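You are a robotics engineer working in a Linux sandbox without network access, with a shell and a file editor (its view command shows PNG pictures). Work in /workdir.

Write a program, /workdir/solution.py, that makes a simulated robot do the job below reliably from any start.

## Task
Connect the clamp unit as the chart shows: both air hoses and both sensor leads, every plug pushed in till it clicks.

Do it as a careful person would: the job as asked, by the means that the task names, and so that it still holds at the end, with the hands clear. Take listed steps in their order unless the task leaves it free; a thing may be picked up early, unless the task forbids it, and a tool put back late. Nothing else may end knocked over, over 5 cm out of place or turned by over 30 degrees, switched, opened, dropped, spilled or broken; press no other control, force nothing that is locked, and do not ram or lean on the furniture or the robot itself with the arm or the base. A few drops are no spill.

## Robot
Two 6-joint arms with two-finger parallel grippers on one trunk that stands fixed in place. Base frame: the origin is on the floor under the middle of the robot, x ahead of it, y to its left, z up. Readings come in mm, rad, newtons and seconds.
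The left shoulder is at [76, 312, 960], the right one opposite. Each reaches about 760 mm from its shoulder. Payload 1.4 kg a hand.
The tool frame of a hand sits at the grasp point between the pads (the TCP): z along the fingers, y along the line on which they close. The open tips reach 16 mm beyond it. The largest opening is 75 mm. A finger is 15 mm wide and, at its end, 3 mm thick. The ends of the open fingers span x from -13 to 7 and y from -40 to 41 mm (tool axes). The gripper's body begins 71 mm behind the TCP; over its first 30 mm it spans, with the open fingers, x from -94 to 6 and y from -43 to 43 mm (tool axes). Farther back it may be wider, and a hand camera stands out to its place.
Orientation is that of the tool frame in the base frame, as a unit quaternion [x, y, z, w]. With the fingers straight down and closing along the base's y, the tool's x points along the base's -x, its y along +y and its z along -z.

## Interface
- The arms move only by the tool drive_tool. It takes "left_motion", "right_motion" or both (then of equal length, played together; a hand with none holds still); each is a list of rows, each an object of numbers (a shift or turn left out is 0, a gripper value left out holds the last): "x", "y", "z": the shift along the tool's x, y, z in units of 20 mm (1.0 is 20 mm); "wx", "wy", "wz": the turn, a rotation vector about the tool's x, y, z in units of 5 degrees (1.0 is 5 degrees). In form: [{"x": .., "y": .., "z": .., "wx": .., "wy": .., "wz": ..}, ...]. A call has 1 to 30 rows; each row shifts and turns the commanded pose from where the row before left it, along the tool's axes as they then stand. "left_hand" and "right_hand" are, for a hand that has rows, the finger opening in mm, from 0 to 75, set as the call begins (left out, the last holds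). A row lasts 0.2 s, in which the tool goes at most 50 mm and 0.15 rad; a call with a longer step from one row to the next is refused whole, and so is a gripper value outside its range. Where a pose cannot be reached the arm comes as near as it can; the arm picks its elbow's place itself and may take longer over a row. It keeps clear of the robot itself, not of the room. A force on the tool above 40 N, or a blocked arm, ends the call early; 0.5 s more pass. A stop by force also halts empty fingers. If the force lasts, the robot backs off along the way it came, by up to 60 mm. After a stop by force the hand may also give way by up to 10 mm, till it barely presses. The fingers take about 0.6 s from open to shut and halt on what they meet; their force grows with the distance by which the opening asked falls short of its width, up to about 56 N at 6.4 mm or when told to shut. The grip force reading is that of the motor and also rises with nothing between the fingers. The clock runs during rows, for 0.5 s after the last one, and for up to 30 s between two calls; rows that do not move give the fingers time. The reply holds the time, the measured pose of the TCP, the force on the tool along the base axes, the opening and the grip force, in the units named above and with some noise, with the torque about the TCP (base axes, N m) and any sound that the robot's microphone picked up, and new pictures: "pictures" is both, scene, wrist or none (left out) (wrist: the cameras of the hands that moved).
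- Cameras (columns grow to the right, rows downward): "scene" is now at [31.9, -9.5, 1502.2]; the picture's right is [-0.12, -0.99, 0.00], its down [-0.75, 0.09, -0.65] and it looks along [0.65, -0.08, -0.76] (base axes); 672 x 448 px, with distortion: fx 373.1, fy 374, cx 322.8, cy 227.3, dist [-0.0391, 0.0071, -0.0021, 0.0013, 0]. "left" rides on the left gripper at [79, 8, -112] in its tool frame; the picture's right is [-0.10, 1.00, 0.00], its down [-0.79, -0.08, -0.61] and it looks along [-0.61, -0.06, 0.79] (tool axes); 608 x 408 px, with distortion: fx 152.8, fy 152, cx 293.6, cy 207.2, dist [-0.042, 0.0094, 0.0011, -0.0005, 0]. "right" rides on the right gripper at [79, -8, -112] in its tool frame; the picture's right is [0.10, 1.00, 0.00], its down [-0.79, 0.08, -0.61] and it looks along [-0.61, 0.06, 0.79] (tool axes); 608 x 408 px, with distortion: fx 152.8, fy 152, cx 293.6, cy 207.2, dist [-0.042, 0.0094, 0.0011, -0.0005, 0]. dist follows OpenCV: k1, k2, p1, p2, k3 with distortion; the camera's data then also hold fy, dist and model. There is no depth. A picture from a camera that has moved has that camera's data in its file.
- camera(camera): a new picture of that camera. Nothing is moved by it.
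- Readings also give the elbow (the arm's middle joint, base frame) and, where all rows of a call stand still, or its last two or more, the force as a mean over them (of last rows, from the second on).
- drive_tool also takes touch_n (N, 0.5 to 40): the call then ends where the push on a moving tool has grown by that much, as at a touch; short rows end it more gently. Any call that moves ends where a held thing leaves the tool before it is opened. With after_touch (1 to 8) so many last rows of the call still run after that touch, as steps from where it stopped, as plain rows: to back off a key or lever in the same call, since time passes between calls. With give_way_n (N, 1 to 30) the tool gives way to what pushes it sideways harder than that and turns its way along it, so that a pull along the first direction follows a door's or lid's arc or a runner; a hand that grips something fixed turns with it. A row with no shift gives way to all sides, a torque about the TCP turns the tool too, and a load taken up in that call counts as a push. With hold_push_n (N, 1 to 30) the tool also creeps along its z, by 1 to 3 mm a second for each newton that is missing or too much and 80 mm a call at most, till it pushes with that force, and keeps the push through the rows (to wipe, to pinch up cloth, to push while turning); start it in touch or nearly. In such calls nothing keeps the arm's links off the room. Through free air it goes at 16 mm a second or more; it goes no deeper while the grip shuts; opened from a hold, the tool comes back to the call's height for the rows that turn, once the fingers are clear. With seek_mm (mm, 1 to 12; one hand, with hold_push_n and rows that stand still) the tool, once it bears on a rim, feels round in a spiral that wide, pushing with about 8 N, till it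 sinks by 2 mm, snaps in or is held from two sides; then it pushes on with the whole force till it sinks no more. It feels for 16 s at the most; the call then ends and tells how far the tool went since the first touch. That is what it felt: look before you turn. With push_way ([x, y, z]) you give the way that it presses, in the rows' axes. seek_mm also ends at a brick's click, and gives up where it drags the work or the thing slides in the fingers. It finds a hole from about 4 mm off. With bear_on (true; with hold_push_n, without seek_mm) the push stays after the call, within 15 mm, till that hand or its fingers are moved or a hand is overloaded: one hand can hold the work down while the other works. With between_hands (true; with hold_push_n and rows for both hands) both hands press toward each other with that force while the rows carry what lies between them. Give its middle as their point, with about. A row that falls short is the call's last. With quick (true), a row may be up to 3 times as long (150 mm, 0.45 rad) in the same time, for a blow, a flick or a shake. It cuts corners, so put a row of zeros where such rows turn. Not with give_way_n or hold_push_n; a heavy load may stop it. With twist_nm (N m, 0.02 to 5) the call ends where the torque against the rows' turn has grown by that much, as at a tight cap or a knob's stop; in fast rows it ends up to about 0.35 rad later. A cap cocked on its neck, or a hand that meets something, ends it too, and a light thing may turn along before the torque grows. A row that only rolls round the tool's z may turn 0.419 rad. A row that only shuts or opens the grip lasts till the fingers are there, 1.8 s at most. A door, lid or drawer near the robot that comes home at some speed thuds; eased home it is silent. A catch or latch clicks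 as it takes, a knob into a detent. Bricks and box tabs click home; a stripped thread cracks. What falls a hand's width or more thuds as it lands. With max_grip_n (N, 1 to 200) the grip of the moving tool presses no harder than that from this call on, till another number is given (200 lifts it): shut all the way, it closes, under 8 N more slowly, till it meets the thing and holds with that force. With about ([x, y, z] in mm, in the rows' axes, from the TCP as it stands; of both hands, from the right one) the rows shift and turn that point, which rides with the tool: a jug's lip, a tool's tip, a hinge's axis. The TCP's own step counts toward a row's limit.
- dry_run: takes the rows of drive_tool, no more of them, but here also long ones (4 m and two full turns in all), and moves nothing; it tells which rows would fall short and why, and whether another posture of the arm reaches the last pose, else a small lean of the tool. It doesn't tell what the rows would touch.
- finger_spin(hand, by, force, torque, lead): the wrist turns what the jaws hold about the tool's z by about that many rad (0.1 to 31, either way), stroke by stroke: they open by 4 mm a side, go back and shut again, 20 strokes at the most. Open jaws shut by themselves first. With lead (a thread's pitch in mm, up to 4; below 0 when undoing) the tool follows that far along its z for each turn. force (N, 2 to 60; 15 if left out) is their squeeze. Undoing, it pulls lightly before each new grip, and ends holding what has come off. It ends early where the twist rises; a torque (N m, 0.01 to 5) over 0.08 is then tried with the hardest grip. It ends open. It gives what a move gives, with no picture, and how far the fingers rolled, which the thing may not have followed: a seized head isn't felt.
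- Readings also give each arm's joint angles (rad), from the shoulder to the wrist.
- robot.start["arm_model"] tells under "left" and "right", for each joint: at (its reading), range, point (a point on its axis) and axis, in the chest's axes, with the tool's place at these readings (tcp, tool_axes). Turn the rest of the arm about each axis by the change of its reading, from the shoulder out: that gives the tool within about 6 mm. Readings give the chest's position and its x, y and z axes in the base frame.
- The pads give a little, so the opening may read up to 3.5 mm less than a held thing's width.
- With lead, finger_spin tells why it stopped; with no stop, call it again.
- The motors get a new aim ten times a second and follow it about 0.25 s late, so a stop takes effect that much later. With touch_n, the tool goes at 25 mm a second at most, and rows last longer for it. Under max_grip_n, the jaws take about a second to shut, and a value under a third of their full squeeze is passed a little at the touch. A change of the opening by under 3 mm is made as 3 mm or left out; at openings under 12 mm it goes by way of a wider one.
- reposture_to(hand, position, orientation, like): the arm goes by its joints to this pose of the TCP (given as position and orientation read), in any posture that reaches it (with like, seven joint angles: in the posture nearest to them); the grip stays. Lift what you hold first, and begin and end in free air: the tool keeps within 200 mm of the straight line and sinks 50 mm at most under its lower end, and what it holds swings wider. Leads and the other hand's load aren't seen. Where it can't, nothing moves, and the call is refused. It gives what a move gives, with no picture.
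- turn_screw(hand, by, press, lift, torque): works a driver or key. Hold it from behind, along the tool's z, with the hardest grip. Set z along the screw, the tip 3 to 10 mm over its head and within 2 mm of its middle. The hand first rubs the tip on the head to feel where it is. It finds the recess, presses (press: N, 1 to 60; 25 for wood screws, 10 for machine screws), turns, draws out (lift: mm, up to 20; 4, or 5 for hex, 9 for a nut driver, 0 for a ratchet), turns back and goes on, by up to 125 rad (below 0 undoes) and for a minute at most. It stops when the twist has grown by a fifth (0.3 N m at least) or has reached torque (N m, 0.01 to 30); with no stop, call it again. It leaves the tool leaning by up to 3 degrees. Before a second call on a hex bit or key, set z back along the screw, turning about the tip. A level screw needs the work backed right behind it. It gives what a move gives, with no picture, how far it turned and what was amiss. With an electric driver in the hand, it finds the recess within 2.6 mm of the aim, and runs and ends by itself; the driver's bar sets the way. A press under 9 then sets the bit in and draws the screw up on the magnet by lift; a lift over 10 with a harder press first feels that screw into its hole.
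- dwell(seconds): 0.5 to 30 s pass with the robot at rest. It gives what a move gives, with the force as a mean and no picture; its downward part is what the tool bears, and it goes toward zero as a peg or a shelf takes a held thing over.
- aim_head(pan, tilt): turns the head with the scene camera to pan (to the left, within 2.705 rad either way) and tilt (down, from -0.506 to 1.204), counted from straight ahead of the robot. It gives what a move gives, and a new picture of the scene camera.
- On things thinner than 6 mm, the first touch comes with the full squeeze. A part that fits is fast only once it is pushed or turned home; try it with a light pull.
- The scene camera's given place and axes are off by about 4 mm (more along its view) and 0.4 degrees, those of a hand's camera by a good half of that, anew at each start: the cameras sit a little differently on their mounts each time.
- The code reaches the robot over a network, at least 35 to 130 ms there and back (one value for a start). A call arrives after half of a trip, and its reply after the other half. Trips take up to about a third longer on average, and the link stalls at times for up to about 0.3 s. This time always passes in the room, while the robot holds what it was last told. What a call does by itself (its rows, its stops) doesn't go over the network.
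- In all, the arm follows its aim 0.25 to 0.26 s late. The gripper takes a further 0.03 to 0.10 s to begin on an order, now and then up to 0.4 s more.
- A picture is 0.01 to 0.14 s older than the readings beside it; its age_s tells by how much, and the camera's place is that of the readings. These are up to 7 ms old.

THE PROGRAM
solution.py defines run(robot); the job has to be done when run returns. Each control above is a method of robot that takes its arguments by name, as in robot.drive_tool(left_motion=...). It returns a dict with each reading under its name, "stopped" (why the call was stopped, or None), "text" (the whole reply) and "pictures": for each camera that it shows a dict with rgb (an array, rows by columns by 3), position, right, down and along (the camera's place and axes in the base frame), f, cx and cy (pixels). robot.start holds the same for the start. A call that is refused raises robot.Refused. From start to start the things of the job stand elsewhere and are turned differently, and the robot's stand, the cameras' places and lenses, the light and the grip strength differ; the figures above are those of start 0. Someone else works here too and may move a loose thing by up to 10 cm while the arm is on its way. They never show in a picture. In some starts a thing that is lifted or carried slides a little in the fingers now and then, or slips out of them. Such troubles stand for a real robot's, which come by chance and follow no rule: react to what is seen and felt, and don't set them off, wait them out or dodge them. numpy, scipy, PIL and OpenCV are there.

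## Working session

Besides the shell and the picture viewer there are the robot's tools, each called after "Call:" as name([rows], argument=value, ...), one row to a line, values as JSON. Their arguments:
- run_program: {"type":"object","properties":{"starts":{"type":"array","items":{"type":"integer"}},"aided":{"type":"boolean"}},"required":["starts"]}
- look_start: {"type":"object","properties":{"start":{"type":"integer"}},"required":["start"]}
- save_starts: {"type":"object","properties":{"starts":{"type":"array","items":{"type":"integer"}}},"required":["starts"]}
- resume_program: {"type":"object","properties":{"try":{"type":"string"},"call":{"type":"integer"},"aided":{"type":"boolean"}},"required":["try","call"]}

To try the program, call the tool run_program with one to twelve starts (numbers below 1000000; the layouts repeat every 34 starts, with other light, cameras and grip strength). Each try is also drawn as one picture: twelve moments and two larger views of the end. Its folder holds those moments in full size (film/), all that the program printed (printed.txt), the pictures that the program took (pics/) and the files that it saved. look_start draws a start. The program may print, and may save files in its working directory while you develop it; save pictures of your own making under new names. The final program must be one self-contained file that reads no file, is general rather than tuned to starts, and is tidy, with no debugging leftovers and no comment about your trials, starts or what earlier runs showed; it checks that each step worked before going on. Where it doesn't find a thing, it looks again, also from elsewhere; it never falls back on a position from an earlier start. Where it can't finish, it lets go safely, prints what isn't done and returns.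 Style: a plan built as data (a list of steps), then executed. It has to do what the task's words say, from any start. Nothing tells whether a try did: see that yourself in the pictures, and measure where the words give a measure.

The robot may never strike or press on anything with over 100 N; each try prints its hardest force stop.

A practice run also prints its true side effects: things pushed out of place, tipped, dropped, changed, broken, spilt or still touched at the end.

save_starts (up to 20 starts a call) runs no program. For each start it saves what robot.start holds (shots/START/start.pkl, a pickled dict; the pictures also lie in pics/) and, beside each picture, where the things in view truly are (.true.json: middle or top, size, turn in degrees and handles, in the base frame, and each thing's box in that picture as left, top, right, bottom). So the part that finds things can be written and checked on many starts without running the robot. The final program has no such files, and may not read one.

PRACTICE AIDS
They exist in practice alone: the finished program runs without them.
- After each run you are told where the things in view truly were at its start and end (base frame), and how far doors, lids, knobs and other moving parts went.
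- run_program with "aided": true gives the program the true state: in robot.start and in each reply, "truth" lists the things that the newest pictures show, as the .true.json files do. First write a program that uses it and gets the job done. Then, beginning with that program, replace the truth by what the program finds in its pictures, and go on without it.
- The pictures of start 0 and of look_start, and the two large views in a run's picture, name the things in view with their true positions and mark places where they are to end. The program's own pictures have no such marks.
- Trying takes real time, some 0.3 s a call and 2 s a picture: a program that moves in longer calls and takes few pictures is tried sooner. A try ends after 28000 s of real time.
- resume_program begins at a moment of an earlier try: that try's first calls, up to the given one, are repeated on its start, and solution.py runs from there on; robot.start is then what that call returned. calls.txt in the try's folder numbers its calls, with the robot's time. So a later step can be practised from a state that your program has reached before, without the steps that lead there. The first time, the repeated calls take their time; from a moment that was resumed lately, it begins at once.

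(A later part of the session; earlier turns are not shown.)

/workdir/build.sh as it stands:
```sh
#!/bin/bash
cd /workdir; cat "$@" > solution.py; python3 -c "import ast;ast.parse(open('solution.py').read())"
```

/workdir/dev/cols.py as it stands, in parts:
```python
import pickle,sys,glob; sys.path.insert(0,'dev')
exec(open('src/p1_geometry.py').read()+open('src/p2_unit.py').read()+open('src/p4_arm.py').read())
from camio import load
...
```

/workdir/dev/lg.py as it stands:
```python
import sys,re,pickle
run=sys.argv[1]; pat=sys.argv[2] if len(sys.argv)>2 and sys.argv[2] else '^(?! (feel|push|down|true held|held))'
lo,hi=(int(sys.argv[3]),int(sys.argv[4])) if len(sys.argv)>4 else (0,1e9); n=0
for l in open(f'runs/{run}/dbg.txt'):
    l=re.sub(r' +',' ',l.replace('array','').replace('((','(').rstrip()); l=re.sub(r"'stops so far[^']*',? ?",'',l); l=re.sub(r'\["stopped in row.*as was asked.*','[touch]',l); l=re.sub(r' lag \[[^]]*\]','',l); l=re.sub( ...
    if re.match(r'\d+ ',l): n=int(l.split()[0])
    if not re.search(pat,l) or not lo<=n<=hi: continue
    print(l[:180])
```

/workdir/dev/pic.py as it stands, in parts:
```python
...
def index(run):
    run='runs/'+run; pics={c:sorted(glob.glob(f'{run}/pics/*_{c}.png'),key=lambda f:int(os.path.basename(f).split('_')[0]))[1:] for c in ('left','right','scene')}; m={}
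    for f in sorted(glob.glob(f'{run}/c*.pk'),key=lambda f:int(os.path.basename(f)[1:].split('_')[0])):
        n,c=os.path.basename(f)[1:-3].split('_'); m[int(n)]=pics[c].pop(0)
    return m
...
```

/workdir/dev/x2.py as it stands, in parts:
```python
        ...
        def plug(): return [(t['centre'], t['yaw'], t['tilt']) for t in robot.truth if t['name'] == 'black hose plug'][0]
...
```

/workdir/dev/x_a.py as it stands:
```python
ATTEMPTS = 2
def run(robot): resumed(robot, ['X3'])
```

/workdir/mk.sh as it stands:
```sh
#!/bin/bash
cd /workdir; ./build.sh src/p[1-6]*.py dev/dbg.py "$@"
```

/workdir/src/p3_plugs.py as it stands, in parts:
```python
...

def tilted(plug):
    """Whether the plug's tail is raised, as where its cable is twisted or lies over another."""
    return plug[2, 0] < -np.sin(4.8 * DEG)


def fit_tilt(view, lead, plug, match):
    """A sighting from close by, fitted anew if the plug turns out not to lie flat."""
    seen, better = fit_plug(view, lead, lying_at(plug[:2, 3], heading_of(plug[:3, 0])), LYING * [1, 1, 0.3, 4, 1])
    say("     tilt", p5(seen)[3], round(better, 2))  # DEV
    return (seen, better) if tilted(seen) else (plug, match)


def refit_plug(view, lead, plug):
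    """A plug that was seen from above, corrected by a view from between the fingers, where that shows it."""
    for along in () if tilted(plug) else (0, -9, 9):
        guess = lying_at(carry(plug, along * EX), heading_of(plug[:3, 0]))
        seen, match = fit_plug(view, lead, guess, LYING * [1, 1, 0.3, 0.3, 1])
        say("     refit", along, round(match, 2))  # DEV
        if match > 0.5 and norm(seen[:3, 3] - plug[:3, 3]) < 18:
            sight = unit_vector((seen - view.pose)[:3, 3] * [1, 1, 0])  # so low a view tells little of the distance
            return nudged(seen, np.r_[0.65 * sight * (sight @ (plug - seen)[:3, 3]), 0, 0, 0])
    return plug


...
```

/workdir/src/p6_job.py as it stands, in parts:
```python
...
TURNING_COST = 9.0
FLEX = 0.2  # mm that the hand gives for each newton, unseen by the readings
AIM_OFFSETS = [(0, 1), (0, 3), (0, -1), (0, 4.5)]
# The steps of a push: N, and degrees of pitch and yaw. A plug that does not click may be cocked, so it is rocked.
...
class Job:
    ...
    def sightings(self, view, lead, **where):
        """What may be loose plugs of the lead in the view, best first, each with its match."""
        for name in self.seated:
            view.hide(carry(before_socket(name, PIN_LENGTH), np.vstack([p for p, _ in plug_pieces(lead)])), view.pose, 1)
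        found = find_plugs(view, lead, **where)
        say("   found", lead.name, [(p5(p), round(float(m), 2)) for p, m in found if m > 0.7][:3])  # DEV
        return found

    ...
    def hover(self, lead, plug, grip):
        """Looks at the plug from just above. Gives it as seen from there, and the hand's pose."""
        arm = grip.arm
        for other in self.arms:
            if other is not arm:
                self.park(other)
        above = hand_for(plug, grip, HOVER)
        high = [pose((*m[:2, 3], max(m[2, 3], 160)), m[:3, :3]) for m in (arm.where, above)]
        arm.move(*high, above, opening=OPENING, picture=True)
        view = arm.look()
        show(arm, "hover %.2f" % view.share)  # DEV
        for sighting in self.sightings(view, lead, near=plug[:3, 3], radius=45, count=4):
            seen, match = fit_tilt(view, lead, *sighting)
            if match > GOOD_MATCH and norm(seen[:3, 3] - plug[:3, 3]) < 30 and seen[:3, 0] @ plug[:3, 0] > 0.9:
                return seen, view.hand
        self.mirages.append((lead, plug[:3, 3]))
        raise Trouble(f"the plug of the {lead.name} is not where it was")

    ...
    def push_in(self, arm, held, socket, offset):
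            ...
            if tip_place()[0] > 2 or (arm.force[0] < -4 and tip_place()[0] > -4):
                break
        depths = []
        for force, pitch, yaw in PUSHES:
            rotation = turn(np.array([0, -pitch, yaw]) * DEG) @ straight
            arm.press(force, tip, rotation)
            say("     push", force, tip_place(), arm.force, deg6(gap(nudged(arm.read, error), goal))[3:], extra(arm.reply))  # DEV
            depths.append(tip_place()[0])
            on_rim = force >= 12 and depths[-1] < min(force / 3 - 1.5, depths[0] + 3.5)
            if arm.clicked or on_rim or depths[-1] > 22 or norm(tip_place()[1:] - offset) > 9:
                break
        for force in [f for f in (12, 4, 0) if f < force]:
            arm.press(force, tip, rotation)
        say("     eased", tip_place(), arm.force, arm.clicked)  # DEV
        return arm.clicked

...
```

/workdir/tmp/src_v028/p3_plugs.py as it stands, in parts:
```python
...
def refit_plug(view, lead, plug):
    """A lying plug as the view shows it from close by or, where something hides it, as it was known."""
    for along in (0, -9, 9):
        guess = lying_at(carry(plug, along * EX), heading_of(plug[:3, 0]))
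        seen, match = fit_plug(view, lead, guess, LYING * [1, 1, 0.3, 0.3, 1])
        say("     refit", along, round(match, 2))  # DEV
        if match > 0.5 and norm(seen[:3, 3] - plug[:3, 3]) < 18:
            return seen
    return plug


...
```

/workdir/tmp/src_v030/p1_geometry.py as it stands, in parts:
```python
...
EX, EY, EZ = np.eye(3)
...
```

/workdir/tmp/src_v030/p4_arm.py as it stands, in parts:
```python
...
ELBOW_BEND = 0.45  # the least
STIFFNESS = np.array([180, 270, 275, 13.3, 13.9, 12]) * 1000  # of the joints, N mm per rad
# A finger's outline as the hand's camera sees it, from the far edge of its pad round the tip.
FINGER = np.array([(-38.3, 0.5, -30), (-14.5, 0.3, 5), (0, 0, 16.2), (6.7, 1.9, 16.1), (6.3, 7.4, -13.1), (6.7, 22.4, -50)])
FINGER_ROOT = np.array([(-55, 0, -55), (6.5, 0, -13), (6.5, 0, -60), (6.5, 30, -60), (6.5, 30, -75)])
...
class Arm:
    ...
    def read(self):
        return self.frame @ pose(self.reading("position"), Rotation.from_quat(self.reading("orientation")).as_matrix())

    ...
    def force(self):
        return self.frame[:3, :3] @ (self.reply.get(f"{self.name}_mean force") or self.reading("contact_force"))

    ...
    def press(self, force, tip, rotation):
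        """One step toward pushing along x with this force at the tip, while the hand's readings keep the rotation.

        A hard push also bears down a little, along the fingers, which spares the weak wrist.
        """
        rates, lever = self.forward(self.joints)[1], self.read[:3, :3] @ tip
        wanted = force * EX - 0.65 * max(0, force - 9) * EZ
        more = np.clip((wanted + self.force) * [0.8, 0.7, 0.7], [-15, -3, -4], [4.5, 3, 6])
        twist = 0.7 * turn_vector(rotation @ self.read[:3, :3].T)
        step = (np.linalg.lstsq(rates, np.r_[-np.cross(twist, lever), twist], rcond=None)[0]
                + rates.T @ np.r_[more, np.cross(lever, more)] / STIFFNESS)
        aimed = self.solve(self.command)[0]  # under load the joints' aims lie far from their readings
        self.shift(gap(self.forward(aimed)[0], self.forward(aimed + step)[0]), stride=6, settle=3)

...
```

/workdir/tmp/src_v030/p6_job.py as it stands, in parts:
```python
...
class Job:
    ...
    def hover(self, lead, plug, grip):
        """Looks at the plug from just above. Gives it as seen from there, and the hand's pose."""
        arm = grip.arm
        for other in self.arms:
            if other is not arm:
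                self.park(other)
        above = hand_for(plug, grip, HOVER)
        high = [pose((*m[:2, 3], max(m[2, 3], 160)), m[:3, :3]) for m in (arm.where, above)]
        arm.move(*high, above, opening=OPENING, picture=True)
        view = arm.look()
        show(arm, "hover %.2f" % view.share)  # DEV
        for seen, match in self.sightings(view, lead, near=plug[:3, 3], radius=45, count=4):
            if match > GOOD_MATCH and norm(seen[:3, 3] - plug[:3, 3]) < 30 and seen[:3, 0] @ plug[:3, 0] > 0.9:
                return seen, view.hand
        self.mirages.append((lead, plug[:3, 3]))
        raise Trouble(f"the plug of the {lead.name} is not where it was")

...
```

```bash
cd /workdir && cat dev/ins3.py; export OMP_NUM_THREADS=1; python3 dev/ins3.py 030 | tail -30; python3 dev/ins3.py 029 | tail -30
```

```text
import sys,glob,re,numpy as np
np.set_printoptions(precision=1,suppress=True,linewidth=200)
for pre in sys.argv[1:]:
  G=[]
  for f in sorted(glob.glob(f'runs/{pre}*/dbg.txt')):
    cur=[]
    for l in open(f):
        if l.strip().startswith('push'):
            v=[float(x) for x in re.findall(r'-?\d+\.?\d*',l.split("['")[0])][:10]; cur.append(v)
        elif l.strip().startswith('eased') or 'TROUBLE' in l:
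            if cur: G.append((f[5:17],'True' in l,np.array(cur)))
            cur=[]
  ok=[g for g in G if g[1]]
  print(pre,len(G),len(ok))
  for F in (8,10,12,15,18,21,23,25,27):
    r=np.array([x for g in ok for x in g[2][:-1] if x[0]==F])
    if len(r): print(F,len(r),'Fx',np.percentile(-r[:,4],[0,10,50,90,100]),'Fz',np.percentile(r[:,6],[0,10,50,90,100]),'pitch',np.percentile(r[:,8],[0,10,50,90,100]))
  r=np.array([g[2][-1] for g in ok])
  print('click',len(r),'Fx',np.percentile(-r[:,4],[0,10,50,90,100]),'Fz',np.percentile(r[:,6],[0,10,50,90,100]),'depth',np.percentile(r[:,1],[0,10,50,90,100]))
  r=np.array([g[2][-2] for g in ok])
  print('before',len(r),'Fx',np.percentile(-r[:,4],[0,10,50,90,100]),'Fz',np.percentile(r[:,6],[0,10,50,90,100]),'depth',np.percentile(r[:,1],[0,10,50,90,100]))
030 128 95
8 95 Fx [2.8 4.1 5.9 7.7 8.9] Fz [-10.6  -5.1  -2.7  -0.8   2.5] pitch [-0.1  0.2  0.5  0.8  1.1]
10 95 Fx [ 5.1  6.6  8.4 10.1 12. ] Fz [-7.9 -5.7 -3.8 -1.7 -0.3] pitch [0.  0.3 0.7 1.  1.4]
12 95 Fx [ 6.5  7.9 10.6 12.4 14.9] Fz [-7.3 -4.3 -2.1  0.3  2.7] pitch [0.  0.3 0.6 0.9 1.1]
15 95 Fx [ 7.3 11.5 13.4 14.8 16. ] Fz [-6.2 -2.4  1.2  3.1  6.6] pitch [-0.2  0.   0.3  0.7  1.1]
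18 94 Fx [ 9.6 14.1 15.6 17.4 18.2] Fz [-5.6  0.5  3.5  5.7  8.6] pitch [-0.3  0.   0.2  0.5  0.8]
21 48 Fx [10.  15.6 17.5 19.7 21. ] Fz [-6.5  2.9  4.9  6.6 10.4] pitch [-0.2  0.   0.2  0.4  0.9]
23 8 Fx [12.9 15.8 19.  20.9 22.5] Fz [-4.2  2.   6.1  7.4  7.6] pitch [-0.1  0.   0.2  0.5  0.6]
25 2 Fx [16.4 16.9 18.7 20.6 21.1] Fz [-1.6 -0.3  4.7  9.7 10.9] pitch [0.  0.  0.1 0.2 0.2]
27 2 Fx [18.8 19.4 21.8 24.1 24.8] Fz [0.3 1.1 4.3 7.6 8.4] pitch [0.2 0.2 0.3 0.5 0.5]
click 95 Fx [11.7 14.1 17.7 20.7 31.9] Fz [-6.8 -0.7  3.4  6.4 13.2] depth [ 5.7 12.9 14.3 16.  18.2]
before 95 Fx [12.8 14.7 16.4 19.5 30.3] Fz [-5.6  1.4  4.5  6.2 12.4] depth [ 5.3  8.4  9.9 11.4 14.5]
029 100 96
8 96 Fx [1.6 4.  5.7 8.2 9.1] Fz [-6.9 -4.6 -2.8 -0.6  5. ] pitch [0.  0.2 0.5 0.8 1.1]
10 96 Fx [ 4.8  7.1  8.5 10.2 11.7] Fz [-8.3 -5.8 -3.9 -1.9  2.7] pitch [0.  0.4 0.7 1.  1.2]
12 96 Fx [ 5.2  7.8 10.4 12.7 14.7] Fz [-6.6 -4.8 -1.9  0.8  2.2] pitch [0.1 0.3 0.6 0.9 1.2]
15 96 Fx [ 6.1 11.  13.5 14.8 16. ] Fz [-4.6 -2.5  0.9  3.2  4.2] pitch [-0.2  0.1  0.4  0.7  1.1]
18 91 Fx [ 8.7 13.7 16.  17.9 18.5] Fz [-2.1  0.5  3.7  5.7  6.8] pitch [-0.2  0.   0.2  0.5  0.9]
21 54 Fx [11.4 14.8 17.4 19.8 20.2] Fz [-0.6  2.4  5.   6.9  9.8] pitch [-0.2  0.   0.2  0.4  0.8]
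23 8 Fx [13.  13.8 18.9 20.1 20.5] Fz [2.2 2.9 4.9 6.3 6.8] pitch [0.1 0.1 0.3 0.4 0.4]
25 2 Fx [12.9 13.3 14.9 16.5 16.9] Fz [1.6 2.  3.5 5.1 5.5] pitch [0.2 0.2 0.2 0.3 0.3]
click 96 Fx [11.3 13.9 18.  21.5 24.9] Fz [-4.7 -1.2  3.6  6.1  9.9] depth [ 9.  12.6 14.5 16.  17.4]
before 96 Fx [11.2 14.3 16.8 19.4 20.5] Fz [-0.6  1.6  4.6  6.4  9.8] depth [ 4.1  8.  10.1 11.4 13. ]
```

```bash
cd /workdir && cat > dev/ins4.py <<'EOF'
import sys,glob,re,numpy as np
np.set_printoptions(precision=1,suppress=True,linewidth=200)
G=[]
for pre in sys.argv[1:]:
  for f in sorted(glob.glob(f'runs/{pre}*/dbg.txt')):
    cur=[]
    for l in open(f):
        if l.strip().startswith('push'):
            v=[float(x) for x in re.findall(r'-?\d+\.?\d*',l.split("['")[0])][:10]; cur.append(v)
        elif l.strip().startswith('eased') or 'TROUBLE' in l:
            if cur: G.append((f[5:17],'True' in l,np.array(cur)))
            cur=[]
m=[]
for n,ok,g in G:
    d=g[:,1];F=-g[:,4]
    marg=[d[i]-min(F[i]/3-1,d[0]+3.5) for i in range(len(d)-ok) if F[i]>9.5]
    if ok: m.append(min(marg) if marg else 9)
    if (not ok and '200' not in n) or (ok and marg and min(marg)<1.2): print(n,ok,'d',d,'F',F)
print(np.percentile(m,[0,1,5,10,50]))
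EOF
python3 dev/ins4.py 029 030 033
```

```text
029_start188 True d [-1.8  0.   0.6  2.4  3.2  3.2  4.1  9. ] F [ 3.5  5.3  9.6  7.2 10.6 15.  19.4 12.8]
029_start190 True d [-3.5  0.3  1.2  3.   3.9  4.7  5.2  5.6  9.7] F [ 7.1  6.5  9.8  7.2 10.5 13.7 16.6 18.4 21.6]
029_start192 False d [2.8 3.3 3.6 3.4 3.1] F [ 2.2  8.5  9.  12.8 14.8]
029_start192 False d [2.9 3.5 6.3 6.8 9.1 8.9 8.3 9.2 8.8 9.1 9.5 9.1] F [ 5.5  7.8  7.1  9.3 14.1 16.7 19.8 19.8 26.  25.4 25.6 33. ]
029_start192 False d [2.9 2.9 3.1 2.8 2.7] F [ 3.4  6.6  9.2 12.4 14.2]
029_start192 False d [3.3 3.9 6.3 7.  9.3 8.6 8.7 9.  9.2 9.  9.1 9.4] F [ 4.1  5.3  5.7 11.4 10.7 16.5 19.8 20.4 23.3 27.4 26.7 31.5]
030_start195 True d [-3.  -2.2  1.   1.6  2.3  2.5  2.9  2.9  3.8  5.8  5.5  5.7] F [ 6.   6.1  8.5 10.2 13.6 17.5 18.8 22.5 21.1 24.8 30.3 31.9]
030_start199 False d [1.8 2.2 3.1 3.2 2.9] F [ 0.9  7.2  8.3  9.2 18.5]
[-1.2  1.2  2.3  3.   4.9]
```

```bash
cd /workdir && python3 - <<'EOF'
import re
def sub(f,a,b):
    s=open(f).read(); assert s.count(a)==1,(f,a,s.count(a)); open(f,'w').write(s.replace(a,b))
s=open('src/p3_plugs.py').read()
i=s.index('def tilted(plug):'); j=s.index('def refit_plug')
open('src/p3_plugs.py','w').write(s[:i]+s[j:])
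sub('src/p3_plugs.py','for along in () if tilted(plug) else (0, -9, 9):','for along in (0, -9, 9):')
sub('src/p6_job.py','''        for sighting in self.sightings(view, lead, near=plug[:3, 3], radius=45, count=4):
            seen, match = fit_tilt(view, lead, *sighting)
''','''        for seen, match in self.sightings(view, lead, near=plug[:3, 3], radius=45, count=4):
''')
sub('src/p6_job.py','FLEX = 0.2  # mm that the hand gives for each newton, unseen by the readings\n','')
sub('src/p4_arm.py','* 1000  # of the joints, N mm per rad\n','* 1000  # of the joints, N mm per rad\nFLEX = 0.2  # mm that the hand gives for each newton, unseen by the readings\n')
sub('src/p4_arm.py','''        step = (np.linalg.lstsq(rates, np.r_[-np.cross(twist, lever), twist], rcond=None)[0]
''','''        shift = FLEX * max(0, more[0]) * EX - np.cross(twist, lever)
        step = (np.linalg.lstsq(rates, np.r_[shift, twist], rcond=None)[0]
''')
sub('src/p6_job.py','''            on_rim = force >= 12 and depths[-1] < min(force / 3 - 1.5, depths[0] + 3.5)
''','''            on_rim = arm.force[0] < -11 and depths[-1] < min(-arm.force[0] / 3 - 1, depths[0] + 3.5)
''')
EOF
diff tmp/src_v030/p3_plugs.py src/p3_plugs.py; diff tmp/src_v030/p5_plan.py src/p5_plan.py; ./mk.sh dev/x_res.py dev/x_a.py
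```

```text
164,173d163
< def tilted(plug):
<     """Whether the plug's tail is raised, as where its cable lies over another."""
<     return plug[2, 0] < -np.sin(4 * DEG)
< 
< 
< def fit_lying(view, lead, guess):
<     plug, match = fit_plug(view, lead, guess, LYING)
<     return fit_plug(view, lead, guess, LYING * [1, 1, 0.5, 3, 1]) if tilted(plug) else (plug, match)
< 
< 
176c166
<     for along in () if tilted(plug) else (0, -9, 9):
---
>     for along in (0, -9, 9):
219c209
<     fits = [fit_lying(view, lead, guess) for guess in plug_candidates(view, lead, near, radius, count)]
---
>     fits = [fit_plug(view, lead, guess, LYING) for guess in plug_candidates(view, lead, near, radius, count)]
```

Call:
resume_program(try="030_start200", call=416, aided=true)

```text
start 200: the program ran to its end; ended at 802 s after 48 calls; force stops 0; side effects: none; picture: runs/034_start200/film.png
truly, at the start (base frame, mm): blue air hose middle [636.0, 456.0, 744.0]; blue hose plug middle [546.0, 508.0, 747.0], turned -99.0 degrees; blue hose plug middle [534.0, 433.0, 747.0], turned -99.0 degrees; black air hose middle [338.0, 168.0, 744.0]; black hose plug middle [334.0, 358.0, 747.0], turned 1.0 degrees; black hose plug middle [342.0, -21.0, 747.0], turned 1.0 degrees; yellow sensor lead middle [392.0, -230.0, 744.0]; yellow sensor plug middle [395.0, -41.0, 747.0], turned -1.0 degrees; yellow sensor plug middle [392.0, -419.0, 748.0], turned -4.0 degrees; green sensor lead middle [432.0, -349.0, 744.0]; green sensor plug middle [335.0, -311.0, 747.0], turned -89.0 degrees; green sensor plug middle [336.0, -387.0, 747.0], turned -90.0 degrees
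truly, at the end (base frame, mm): blue air hose middle [354.0, 201.0, 781.0]; blue hose plug middle [450.0, 155.0, 790.0], turned 89.0 degrees; blue hose plug middle [450.0, 245.0, 790.0], turned 90.0 degrees; black air hose middle [360.0, 187.0, 782.0]; black hose plug middle [450.0, 295.0, 790.0], turned -89.0 degrees; black hose plug middle [449.0, 80.0, 790.0], turned 90.0 degrees; yellow sensor lead middle [364.0, -99.0, 774.0]; yellow sensor plug middle [449.0, 10.0, 790.0], turned -89.0 degrees; yellow sensor plug middle [449.0, -210.0, 790.0], turned -91.0 degrees; green sensor lead middle [365.0, -167.0, 773.0]; green sensor plug middle [449.0, -255.0, 790.0], turned 90.0 degrees; green sensor plug middle [449.0, -85.0, 790.0], turned 90.0 degrees
seated ['OPEN', '2', 'SWITCH', 'X2', '4', 'SHUT', 'PART', 'X3']
```

```bash
cd /workdir && python3 dev/lg.py 034_start200 'push|front|held|between|found|eased|plan|tilt|TROUBLE' | cut -c1-200; python3 - <<'EOF'
import glob,re
for f in sorted(glob.glob('/workdir/runs/0[23]*/dbg.txt')):
    if f[14:17]<'024' or f[14:17]>'030': continue
    L=open(f).read().split('\n')
    for i,l in enumerate(L):
        if l.strip().startswith('between'):
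            v=[float(x) for x in re.findall(r'-?\d+\.?\d*',l)]
            if v[3]>3:
                nxt=[x for x in L[i:i+60] if 'true held' in x][:1]; e=[x for x in L[i:i+60] if 'eased' in x][:1]
                print(f[14:26],l.strip()[:60],nxt,e)
EOF
```

```text
 found green lead [([-52.6, -271.7, 7.2, -0.1, -18.9]), 0.95), ([-159.5, -148.5, 7.2, -0.3, -137.9]), 0.79), ([-85.8, -261.1, 7.5, 0.8, 165.3]), 0.78)]
plan green lead X3 right F [-52.6 -271.7 7.2 -0.1 -18.9] 42.0 27.0 [7.54]
 found green lead [([-50.6, -269.2, 7.8, 2., -25.6]), 0.96)]
 between [-46.7 -268.1 6.8 0.1 -32.8] miss [3.8 3.3 -0.4 0.2 -0.4 -7.3]
 between [-47.1 -267.9 7. 0.5 -24.7] miss [1.6 -3.1 -0.4 0.8 -1.3 7.4]
 held [-3.72 -0. 14.78] [-0.75 -0. 0.66]
22 front 0.63 tip [-13.97 1.02 -1.61] at [-57.9 -274.66 57.09] F [-2.3, -0.3, -0.5] w 12.7 51.9
 true held [-12. 7. 2.] 87.0 82
 push 6 [6.6 -0.13 4.93] [-5.87 0.79 1.82] [-0.2 0.4 0.1]
 push 8 [7.6 0.48 5.05] [-6.28 -0.17 -1.09] [-0.2 0.3 0.1]
 push 10 [8.36 0.68 5.26] [-7.91 -0.59 -2.45] [-0.2 0.2 0.1]
 push 12 [8.77 0.43 4.86] [-9.16 -0.35 -1.96] [0.1 -0. -0.1]
 push 15 [10.63 -0.44 4.65] [-8.97 0.99 -3.7] [0.1 0.1 -0.]
 push 18 [11.01 -0.34 4.55] [-9.07 0.42 -2.35] [0.1 0.1 -0.]
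 push 21 [11.57 0.21 4.75] [-13.74 -0.27 -0.35] [-0.2 0.1 -0.1]
 push 23 [13.34 0.36 4.36] [-15.51 -1.26 2.29] [-0.1 0.2 -0.1]
 push 25 [12.36 -0.29 3.84] [-23.11 0.34 9.46] [-0.2 -0.2 0.1]
 push 25 [13.82 -0.48 4.71] [-18.97 -0.23 8.01] [-0. 3.2 0.3]
 push 25 [21.5 -0.27 7.64] [-9.24 0.62 -5.69] [-0.4 7.7 0.5] ['heard: snap',]
 eased [19.57 1.95 3.67] [-4.38 -0.03 2.48] True
028_start181 between [-53.2 232.1   7.    7.7   3.5] miss [-0.7  0.1 -0.2 ['   true held [-10.  -0.   4.] 89.0 83'] []
028_start181 between [-51.9 223.2   6.9   8.2  -1.6] miss [ 0.8  1.5 -0.3 ['   true held [-12.  -1.   4.] 90.0 82'] []
028_start181 between [-53.  225.    7.    7.8   1.8] miss [-0.5  1.2 -0.2 ['   true held [-12.  -0.   5.] 89.0 82'] ['     eased [8.31 0.76 4.82] [-1.96 -0.39  0.49] False']
028_start181 between [-51.5 225.9   6.8   8.7   1.4] miss [-0.6  2.2 -0.4 ['   true held [-13.  -0.   5.] 88.0 81'] ['     eased [8.31 0.76 4.82] [-1.96 -0.39  0.49] False']
028_start181 between [-54.4 225.5   7.    7.8   0.3] miss [-1.6 -0.3 -0.1 ['   true held [-12.  -0.   3.] 90.0 82'] []
028_start181 between [-54.5 223.6   6.9   7.9  -0.9] miss [ 2.1  1.7 -0.3 ['   true held [-10.  -0.   4.] 90.0 82'] []
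028_start181 between [-49.3 226.2   7.    8.1   4.6] miss [ 0.9  2.4 -0.2 ['   true held [-12.  -0.   5.] 89.0 81'] []
028_start181 between [-53.3 225.    6.9   7.7   1.7] miss [ 1.1  2.  -0.3 ['   true held [-12.  -1.   4.] 89.0 82'] []
028_start181 between [-50.3 223.8   7.    7.4  -1.5] miss [-0.9  2.4 -0.2 ['   true held [-12.  -1.   3.] 90.0 82'] []
028_start181 between [-53.5 225.9   6.9   7.9   1.8] miss [ 1.2  2.2 -0.3 ['   true held [-10.  -1.   4.] 89.0 83'] []
028_start181 between [-50.3 224.2   7.    7.4  -0.8] miss [ 1.   1.2 -0.2 ['   true held [-11.  -0.   4.] 89.0 82'] []
```

```bash
cd /workdir && ./mk.sh && cp -r src tmp/src_v035 && python3 -m py_compile solution.py && tail -5 solution.py | cut -c1-120
```

```text
    if job.robot.truth:
        P = view.hand @ held
        c = [(carry(inverse(job.unit), t['centre']), t['yaw'], t['tilt']) for t in job.robot.truth if 'plug' in t['name'
        if c:
            c = min(c, key=lambda t: norm(t[0] - P[:3, 3])); say('   true held', np.round(c[0] - carry(P, 4.5 * EX)), c[
```

Call:
run_program(starts=[240,241,242,243,245,246,247,248,250,251,253,255], aided=true)

```text
start 240: the program ran to its end; ended at 563 s after 319 calls; force stops 0; side effects: none; picture: runs/035_start240/film.png
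truly, at the start (base frame, mm): blue air hose middle [650.0, 332.0, 744.0]; blue hose plug middle [565.0, 392.0, 747.0], turned -104.0 degrees; blue hose plug middle [547.0, 318.0, 747.0], turned -104.0 degrees; black air hose middle [351.0, 76.0, 744.0]; black hose plug middle [329.0, 265.0, 747.0], turned 6.0 degrees; black hose plug middle [372.0, -112.0, 747.0], turned 6.0 degrees; yellow sensor lead middle [353.0, -180.0, 744.0]; yellow sensor plug middle [325.0, 7.0, 747.0], turned 9.0 degrees; yellow sensor plug middle [382.0, -368.0, 747.0], turned 9.0 degrees; green sensor lead middle [601.0, -540.0, 744.0]; green sensor plug middle [512.0, -486.0, 747.0], turned -100.0 degrees; green sensor plug middle [499.0, -561.0, 747.0], turned -100.0 degrees
truly, at the end (base frame, mm): blue air hose middle [354.0, 101.0, 780.0]; blue hose plug middle [449.0, 55.0, 790.0], turned 90.0 degrees; blue hose plug middle [449.0, 145.0, 790.0], turned 90.0 degrees; black air hose middle [360.0, 87.0, 781.0]; black hose plug middle [449.0, 194.0, 789.0], turned -86.0 degrees; black hose plug middle [449.0, -20.0, 790.0], turned 90.0 degrees; yellow sensor lead middle [363.0, -199.0, 778.0]; yellow sensor plug middle [449.0, -90.0, 790.0], turned -88.0 degrees; yellow sensor plug middle [449.0, -310.0, 790.0], turned -90.0 degrees; green sensor lead middle [361.0, -270.0, 779.0]; green sensor plug middle [449.0, -355.0, 790.0], turned 90.0 degrees; green sensor plug middle [449.0, -185.0, 790.0], turned 90.0 degrees
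All eight plugs clicked and are in their sockets.

start 241: the program ran to its end; ended at 552 s after 316 calls; force stops 0; side effects: none; picture: runs/035_start241/film.png
truly, at the start (base frame, mm): blue air hose middle [552.0, 432.0, 744.0]; blue hose plug middle [474.0, 500.0, 747.0], turned -110.0 degrees; blue hose plug middle [448.0, 428.0, 747.0], turned -110.0 degrees; black air hose middle [388.0, 219.0, 744.0]; black hose plug middle [356.0, 406.0, 747.0], turned 10.0 degrees; black hose plug middle [420.0, 33.0, 747.0], turned 10.0 degrees; yellow sensor lead middle [391.0, -236.0, 744.0]; yellow sensor plug middle [391.0, -46.0, 747.0], turned 0.0 degrees; yellow sensor plug middle [391.0, -425.0, 747.0], turned 0.0 degrees; green sensor lead middle [561.0, -427.0, 744.0]; green sensor plug middle [469.0, -379.0, 747.0], turned -96.0 degrees; green sensor plug middle [461.0, -455.0, 747.0], turned -96.0 degrees
truly, at the end (base frame, mm): blue air hose middle [354.0, 201.0, 781.0]; blue hose plug middle [450.0, 155.0, 790.0], turned 90.0 degrees; blue hose plug middle [450.0, 245.0, 790.0], turned 90.0 degrees; black air hose middle [360.0, 187.0, 782.0]; black hose plug middle [450.0, 295.0, 790.0], turned -89.0 degrees; black hose plug middle [449.0, 80.0, 790.0], turned 90.0 degrees; yellow sensor lead middle [363.0, -99.0, 776.0]; yellow sensor plug middle [449.0, 10.0, 790.0], turned -89.0 degrees; yellow sensor plug middle [449.0, -210.0, 790.0], turned -90.0 degrees; green sensor lead middle [361.0, -170.0, 779.0]; green sensor plug middle [449.0, -255.0, 790.0], turned 90.0 degrees; green sensor plug middle [449.0, -85.0, 790.0], turned 90.0 degrees
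All eight plugs clicked and are in their sockets.

start 242: the program ran to its end; ended at 597 s after 356 calls; force stops 0; side effects: none; picture: runs/035_start242/film.png
truly, at the start (base frame, mm): blue air hose middle [579.0, 444.0, 744.0]; blue hose plug middle [477.0, 428.0, 747.0], turned -60.0 degrees; blue hose plug middle [515.0, 362.0, 747.0], turned -60.0 degrees; black air hose middle [405.0, 194.0, 744.0]; black hose plug middle [401.0, 384.0, 747.0], turned 1.0 degrees; black hose plug middle [409.0, 5.0, 747.0], turned 1.0 degrees; yellow sensor lead middle [369.0, -300.0, 744.0]; yellow sensor plug middle [381.0, -111.0, 747.0], turned -4.0 degrees; yellow sensor plug middle [357.0, -489.0, 747.0], turned -4.0 degrees; green sensor lead middle [651.0, -448.0, 744.0]; green sensor plug middle [548.0, -430.0, 747.0], turned -79.0 degrees; green sensor plug middle [563.0, -504.0, 747.0], turned -79.0 degrees
truly, at the end (base frame, mm): blue air hose middle [354.0, 151.0, 780.0]; blue hose plug middle [450.0, 105.0, 790.0], turned 90.0 degrees; blue hose plug middle [449.0, 195.0, 790.0], turned 90.0 degrees; black air hose middle [360.0, 137.0, 781.0]; black hose plug middle [450.0, 245.0, 790.0], turned -89.0 degrees; black hose plug middle [449.0, 30.0, 790.0], turned 90.0 degrees; yellow sensor lead middle [363.0, -149.0, 775.0]; yellow sensor plug middle [449.0, -40.0, 790.0], turned -88.0 degrees; yellow sensor plug middle [449.0, -260.0, 790.0], turned -91.0 degrees; green sensor lead middle [361.0, -220.0, 779.0]; green sensor plug middle [449.0, -305.0, 790.0], turned 90.0 degrees; green sensor plug middle [449.0, -135.0, 790.0], turned 90.0 degrees
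All eight plugs clicked and are in their sockets.

start 243: the program ran to its end; ended at 572 s after 315 calls; force stops 0; side effects: none; picture: runs/035_start243/film.png
truly, at the start (base frame, mm): blue air hose middle [553.0, 425.0, 744.0]; blue hose plug middle [452.0, 401.0, 747.0], turned -55.0 degrees; blue hose plug middle [495.0, 339.0, 747.0], turned -55.0 degrees; black air hose middle [344.0, 190.0, 744.0]; black hose plug middle [362.0, 379.0, 747.0], turned -5.0 degrees; black hose plug middle [327.0, 2.0, 747.0], turned -5.0 degrees; yellow sensor lead middle [318.0, -306.0, 744.0]; yellow sensor plug middle [322.0, -116.0, 747.0], turned -1.0 degrees; yellow sensor plug middle [314.0, -495.0, 747.0], turned -1.0 degrees; green sensor lead middle [631.0, -476.0, 744.0]; green sensor plug middle [530.0, -448.0, 747.0], turned -84.0 degrees; green sensor plug middle [538.0, -524.0, 747.0], turned -84.0 degrees
truly, at the end (base frame, mm): blue air hose middle [354.0, 102.0, 781.0]; blue hose plug middle [449.0, 55.0, 790.0], turned 89.0 degrees; blue hose plug middle [450.0, 145.0, 790.0], turned 90.0 degrees; black air hose middle [360.0, 88.0, 781.0]; black hose plug middle [450.0, 195.0, 790.0], turned -89.0 degrees; black hose plug middle [449.0, -20.0, 790.0], turned 90.0 degrees; yellow sensor lead middle [363.0, -200.0, 777.0]; yellow sensor plug middle [449.0, -90.0, 790.0], turned -89.0 degrees; yellow sensor plug middle [449.0, -310.0, 790.0], turned 90.0 degrees; green sensor lead middle [361.0, -270.0, 779.0]; green sensor plug middle [449.0, -355.0, 790.0], turned 90.0 degrees; green sensor plug middle [449.0, -185.0, 790.0], turned 91.0 degrees
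All eight plugs clicked and are in their sockets.

start 245: the program ran to its end; ended at 571 s after 307 calls; force stops 0; side effects: none; picture: runs/035_start245/film.png
truly, at the start (base frame, mm): blue air hose middle [565.0, 444.0, 744.0]; blue hose plug middle [464.0, 468.0, 747.0], turned -82.0 degrees; blue hose plug middle [475.0, 393.0, 747.0], turned -82.0 degrees; black air hose middle [332.0, 276.0, 744.0]; black hose plug middle [335.0, 465.0, 747.0], turned -1.0 degrees; black hose plug middle [330.0, 86.0, 747.0], turned -1.0 degrees; yellow sensor lead middle [352.0, -205.0, 744.0]; yellow sensor plug middle [381.0, -18.0, 747.0], turned -9.0 degrees; yellow sensor plug middle [323.0, -392.0, 747.0], turned -9.0 degrees; green sensor lead middle [552.0, -462.0, 744.0]; green sensor plug middle [498.0, -373.0, 747.0], turned -128.0 degrees; green sensor plug middle [452.0, -433.0, 747.0], turned -128.0 degrees
truly, at the end (base frame, mm): blue air hose middle [354.0, 202.0, 780.0]; blue hose plug middle [449.0, 155.0, 790.0], turned 90.0 degrees; blue hose plug middle [449.0, 245.0, 790.0], turned 90.0 degrees; black air hose middle [361.0, 188.0, 781.0]; black hose plug middle [449.0, 295.0, 790.0], turned -89.0 degrees; black hose plug middle [449.0, 80.0, 790.0], turned 90.0 degrees; yellow sensor lead middle [363.0, -99.0, 776.0]; yellow sensor plug middle [449.0, 10.0, 790.0], turned -88.0 degrees; yellow sensor plug middle [449.0, -210.0, 790.0], turned -90.0 degrees; green sensor lead middle [362.0, -170.0, 778.0]; green sensor plug middle [449.0, -255.0, 790.0], turned 90.0 degrees; green sensor plug middle [449.0, -85.0, 790.0], turned 90.0 degrees
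All eight plugs clicked and are in their sockets.

start 246: the program ran to its end; ended at 591 s after 341 calls; force stops 0; side effects: none; picture: runs/035_start246/film.png
truly, at the start (base frame, mm): blue air hose middle [557.0, 314.0, 744.0]; blue hose plug middle [458.0, 345.0, 747.0], turned -86.0 degrees; blue hose plug middle [464.0, 269.0, 747.0], turned -86.0 degrees; black air hose middle [355.0, 147.0, 744.0]; black hose plug middle [337.0, 336.0, 747.0], turned 6.0 degrees; black hose plug middle [374.0, -42.0, 747.0], turned 6.0 degrees; yellow sensor lead middle [328.0, -374.0, 744.0]; yellow sensor plug middle [328.0, -184.0, 747.0], turned 0.0 degrees; yellow sensor plug middle [328.0, -563.0, 747.0], turned 0.0 degrees; green sensor lead middle [572.0, -552.0, 744.0]; green sensor plug middle [469.0, -547.0, 747.0], turned -71.0 degrees; green sensor plug middle [493.0, -619.0, 747.0], turned -72.0 degrees; connection chart middle [695.0, -164.0, 903.0], turned -87.0 degrees
truly, at the end (base frame, mm): blue air hose middle [354.0, 51.0, 780.0]; blue hose plug middle [449.0, 5.0, 790.0], turned 90.0 degrees; blue hose plug middle [450.0, 95.0, 790.0], turned 90.0 degrees; black air hose middle [360.0, 37.0, 782.0]; black hose plug middle [449.0, 145.0, 790.0], turned -89.0 degrees; black hose plug middle [449.0, -70.0, 790.0], turned 90.0 degrees; yellow sensor lead middle [363.0, -249.0, 778.0]; yellow sensor plug middle [449.0, -140.0, 790.0], turned -89.0 degrees; yellow sensor plug middle [449.0, -360.0, 790.0], turned -89.0 degrees; green sensor lead middle [362.0, -320.0, 779.0]; green sensor plug middle [449.0, -405.0, 790.0], turned 90.0 degrees; green sensor plug middle [449.0, -235.0, 790.0], turned 90.0 degrees
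All eight plugs clicked and are in their sockets.

start 247: the program ran to its end; ended at 541 s after 309 calls; force stops 0; side effects: none; picture: runs/035_start247/film.png
truly, at the start (base frame, mm): blue air hose middle [560.0, 379.0, 744.0]; blue hose plug middle [458.0, 390.0, 747.0], turned -75.0 degrees; blue hose plug middle [477.0, 317.0, 747.0], turned -75.0 degrees; black air hose middle [382.0, 185.0, 744.0]; black hose plug middle [394.0, 374.0, 747.0], turned -4.0 degrees; black hose plug middle [370.0, -4.0, 747.0], turned -4.0 degrees; yellow sensor lead middle [372.0, -300.0, 744.0]; yellow sensor plug middle [380.0, -110.0, 747.0], turned -2.0 degrees; yellow sensor plug middle [364.0, -489.0, 747.0], turned -2.0 degrees; green sensor lead middle [614.0, -470.0, 744.0]; green sensor plug middle [511.0, -463.0, 747.0], turned -72.0 degrees; green sensor plug middle [533.0, -535.0, 747.0], turned -72.0 degrees
truly, at the end (base frame, mm): blue air hose middle [354.0, 101.0, 781.0]; blue hose plug middle [449.0, 55.0, 790.0], turned 90.0 degrees; blue hose plug middle [450.0, 145.0, 790.0], turned 90.0 degrees; black air hose middle [360.0, 88.0, 782.0]; black hose plug middle [450.0, 195.0, 790.0], turned -89.0 degrees; black hose plug middle [449.0, -20.0, 790.0], turned 90.0 degrees; yellow sensor lead middle [363.0, -199.0, 776.0]; yellow sensor plug middle [449.0, -90.0, 790.0], turned -89.0 degrees; yellow sensor plug middle [449.0, -310.0, 790.0], turned -90.0 degrees; green sensor lead middle [362.0, -270.0, 779.0]; green sensor plug middle [449.0, -355.0, 790.0], turned 90.0 degrees; green sensor plug middle [449.0, -185.0, 790.0], turned 90.0 degrees
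All eight plugs clicked and are in their sockets.

start 248: the program ran to its end; ended at 560 s after 308 calls; force stops 0; side effects: none; picture: runs/035_start248/film.png
truly, at the start (base frame, mm): blue air hose middle [693.0, 456.0, 744.0]; blue hose plug middle [591.0, 472.0, 747.0], turned -77.0 degrees; blue hose plug middle [608.0, 397.0, 747.0], turned -77.0 degrees; black air hose middle [433.0, 156.0, 744.0]; black hose plug middle [405.0, 344.0, 747.0], turned 9.0 degrees; black hose plug middle [462.0, -31.0, 747.0], turned 9.0 degrees; yellow sensor lead middle [394.0, -204.0, 744.0]; yellow sensor plug middle [382.0, -15.0, 747.0], turned 4.0 degrees; yellow sensor plug middle [406.0, -393.0, 747.0], turned 4.0 degrees; green sensor lead middle [588.0, -392.0, 744.0]; green sensor plug middle [490.0, -360.0, 747.0], turned -87.0 degrees; green sensor plug middle [494.0, -436.0, 747.0], turned -87.0 degrees
truly, at the end (base frame, mm): blue air hose middle [404.0, 201.0, 781.0]; blue hose plug middle [499.0, 155.0, 790.0], turned 90.0 degrees; blue hose plug middle [499.0, 245.0, 790.0], turned 90.0 degrees; black air hose middle [410.0, 188.0, 782.0]; black hose plug middle [499.0, 295.0, 790.0], turned -89.0 degrees; black hose plug middle [499.0, 80.0, 790.0], turned 90.0 degrees; yellow sensor lead middle [413.0, -99.0, 776.0]; yellow sensor plug middle [499.0, 10.0, 790.0], turned -88.0 degrees; yellow sensor plug middle [499.0, -210.0, 790.0], turned -91.0 degrees; green sensor lead middle [412.0, -170.0, 779.0]; green sensor plug middle [500.0, -255.0, 790.0], turned 90.0 degrees; green sensor plug middle [499.0, -85.0, 790.0], turned 90.0 degrees
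All eight plugs clicked and are in their sockets.

start 250: the program ran to its end; ended at 556 s after 321 calls; force stops 0; side effects: none; picture: runs/035_start250/film.png
truly, at the start (base frame, mm): blue air hose middle [680.0, 328.0, 744.0]; blue hose plug middle [582.0, 363.0, 747.0], turned -88.0 degrees; blue hose plug middle [585.0, 287.0, 747.0], turned -88.0 degrees; black air hose middle [402.0, 175.0, 744.0]; black hose plug middle [367.0, 362.0, 747.0], turned 10.0 degrees; black hose plug middle [436.0, -11.0, 747.0], turned 10.0 degrees; yellow sensor lead middle [433.0, -363.0, 744.0]; yellow sensor plug middle [451.0, -175.0, 747.0], turned -5.0 degrees; yellow sensor plug middle [414.0, -552.0, 747.0], turned -5.0 degrees; green sensor lead middle [696.0, -454.0, 744.0]; green sensor plug middle [595.0, -480.0, 747.0], turned -55.0 degrees; green sensor plug middle [639.0, -542.0, 747.0], turned -55.0 degrees
truly, at the end (base frame, mm): blue air hose middle [404.0, 101.0, 781.0]; blue hose plug middle [499.0, 55.0, 790.0], turned 90.0 degrees; blue hose plug middle [500.0, 145.0, 790.0], turned 90.0 degrees; black air hose middle [410.0, 87.0, 782.0]; black hose plug middle [500.0, 195.0, 790.0], turned -89.0 degrees; black hose plug middle [499.0, -20.0, 790.0], turned 90.0 degrees; yellow sensor lead middle [413.0, -199.0, 778.0]; yellow sensor plug middle [499.0, -90.0, 790.0], turned -89.0 degrees; yellow sensor plug middle [499.0, -310.0, 790.0], turned -90.0 degrees; green sensor lead middle [411.0, -270.0, 779.0]; green sensor plug middle [499.0, -355.0, 790.0], turned 90.0 degrees; green sensor plug middle [499.0, -185.0, 790.0], turned 90.0 degrees
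All eight plugs clicked and are in their sockets.

start 251: the program ran to its end; ended at 584 s after 324 calls; force stops 0; side effects: none; picture: runs/035_start251/film.png
truly, at the start (base frame, mm): blue air hose middle [604.0, 363.0, 744.0]; blue hose plug middle [549.0, 450.0, 747.0], turned -126.0 degrees; blue hose plug middle [504.0, 389.0, 747.0], turned -126.0 degrees; black air hose middle [457.0, 268.0, 744.0]; black hose plug middle [446.0, 457.0, 747.0], turned 3.0 degrees; black hose plug middle [468.0, 79.0, 747.0], turned 3.0 degrees; yellow sensor lead middle [421.0, -318.0, 744.0]; yellow sensor plug middle [429.0, -128.0, 747.0], turned -2.0 degrees; yellow sensor plug middle [414.0, -507.0, 747.0], turned -2.0 degrees; green sensor lead middle [638.0, -475.0, 744.0]; green sensor plug middle [548.0, -422.0, 747.0], turned -99.0 degrees; green sensor plug middle [536.0, -497.0, 747.0], turned -99.0 degrees
truly, at the end (base frame, mm): blue air hose middle [404.0, 151.0, 780.0]; blue hose plug middle [500.0, 105.0, 790.0], turned 90.0 degrees; blue hose plug middle [500.0, 195.0, 790.0], turned 90.0 degrees; black air hose middle [410.0, 137.0, 782.0]; black hose plug middle [500.0, 244.0, 790.0], turned -89.0 degrees; black hose plug middle [499.0, 30.0, 790.0], turned 90.0 degrees; yellow sensor lead middle [413.0, -149.0, 776.0]; yellow sensor plug middle [499.0, -40.0, 790.0], turned -89.0 degrees; yellow sensor plug middle [499.0, -260.0, 790.0], turned -90.0 degrees; green sensor lead middle [412.0, -220.0, 778.0]; green sensor plug middle [499.0, -305.0, 790.0], turned 90.0 degrees; green sensor plug middle [499.0, -135.0, 790.0], turned 90.0 degrees
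All eight plugs clicked and are in their sockets.

start 253: the program ran to its end; ended at 547 s after 317 calls; force stops 0; side effects: none; picture: runs/035_start253/film.png
truly, at the start (base frame, mm): blue air hose middle [551.0, 417.0, 744.0]; blue hose plug middle [491.0, 501.0, 747.0], turned -123.0 degrees; blue hose plug middle [449.0, 437.0, 747.0], turned -123.0 degrees; black air hose middle [325.0, 171.0, 744.0]; black hose plug middle [339.0, 360.0, 747.0], turned -4.0 degrees; black hose plug middle [312.0, -18.0, 747.0], turned -4.0 degrees; yellow sensor lead middle [333.0, -120.0, 744.0]; yellow sensor plug middle [339.0, 69.0, 747.0], turned -2.0 degrees; yellow sensor plug middle [328.0, -309.0, 747.0], turned -2.0 degrees; green sensor lead middle [593.0, -366.0, 744.0]; green sensor plug middle [489.0, -357.0, 747.0], turned -74.0 degrees; green sensor plug middle [510.0, -430.0, 747.0], turned -74.0 degrees
truly, at the end (base frame, mm): blue air hose middle [354.0, 202.0, 781.0]; blue hose plug middle [449.0, 155.0, 790.0], turned 89.0 degrees; blue hose plug middle [449.0, 245.0, 790.0], turned 90.0 degrees; black air hose middle [360.0, 188.0, 782.0]; black hose plug middle [449.0, 295.0, 790.0], turned -89.0 degrees; black hose plug middle [449.0, 80.0, 790.0], turned 89.0 degrees; yellow sensor lead middle [363.0, -100.0, 777.0]; yellow sensor plug middle [449.0, 10.0, 790.0], turned -89.0 degrees; yellow sensor plug middle [449.0, -210.0, 790.0], turned 90.0 degrees; green sensor lead middle [361.0, -170.0, 779.0]; green sensor plug middle [450.0, -255.0, 790.0], turned 90.0 degrees; green sensor plug middle [449.0, -85.0, 790.0], turned 90.0 degrees
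All eight plugs clicked and are in their sockets.

start 255: the program ran to its end; ended at 556 s after 319 calls; force stops 0; side effects: none; picture: runs/035_start255/film.png
truly, at the start (base frame, mm): blue air hose middle [587.0, 422.0, 744.0]; blue hose plug middle [492.0, 463.0, 747.0], turned -92.0 degrees; blue hose plug middle [489.0, 387.0, 747.0], turned -92.0 degrees; black air hose middle [397.0, 268.0, 744.0]; black hose plug middle [424.0, 455.0, 747.0], turned -8.0 degrees; black hose plug middle [369.0, 80.0, 747.0], turned -8.0 degrees; yellow sensor lead middle [393.0, -225.0, 744.0]; yellow sensor plug middle [389.0, -35.0, 747.0], turned 1.0 degrees; yellow sensor plug middle [398.0, -414.0, 747.0], turned 1.0 degrees; green sensor lead middle [643.0, -368.0, 744.0]; green sensor plug middle [541.0, -350.0, 747.0], turned -79.0 degrees; green sensor plug middle [556.0, -424.0, 747.0], turned -79.0 degrees
truly, at the end (base frame, mm): blue air hose middle [404.0, 201.0, 781.0]; blue hose plug middle [500.0, 155.0, 790.0], turned 90.0 degrees; blue hose plug middle [500.0, 245.0, 790.0], turned 90.0 degrees; black air hose middle [410.0, 187.0, 782.0]; black hose plug middle [500.0, 294.0, 790.0], turned -89.0 degrees; black hose plug middle [499.0, 80.0, 790.0], turned 90.0 degrees; yellow sensor lead middle [413.0, -99.0, 776.0]; yellow sensor plug middle [499.0, 10.0, 790.0], turned -88.0 degrees; yellow sensor plug middle [499.0, -210.0, 790.0], turned -91.0 degrees; green sensor lead middle [412.0, -170.0, 778.0]; green sensor plug middle [499.0, -255.0, 790.0], turned 90.0 degrees; green sensor plug middle [499.0, -85.0, 790.0], turned 90.0 degrees
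All eight plugs clicked and are in their sockets.
```

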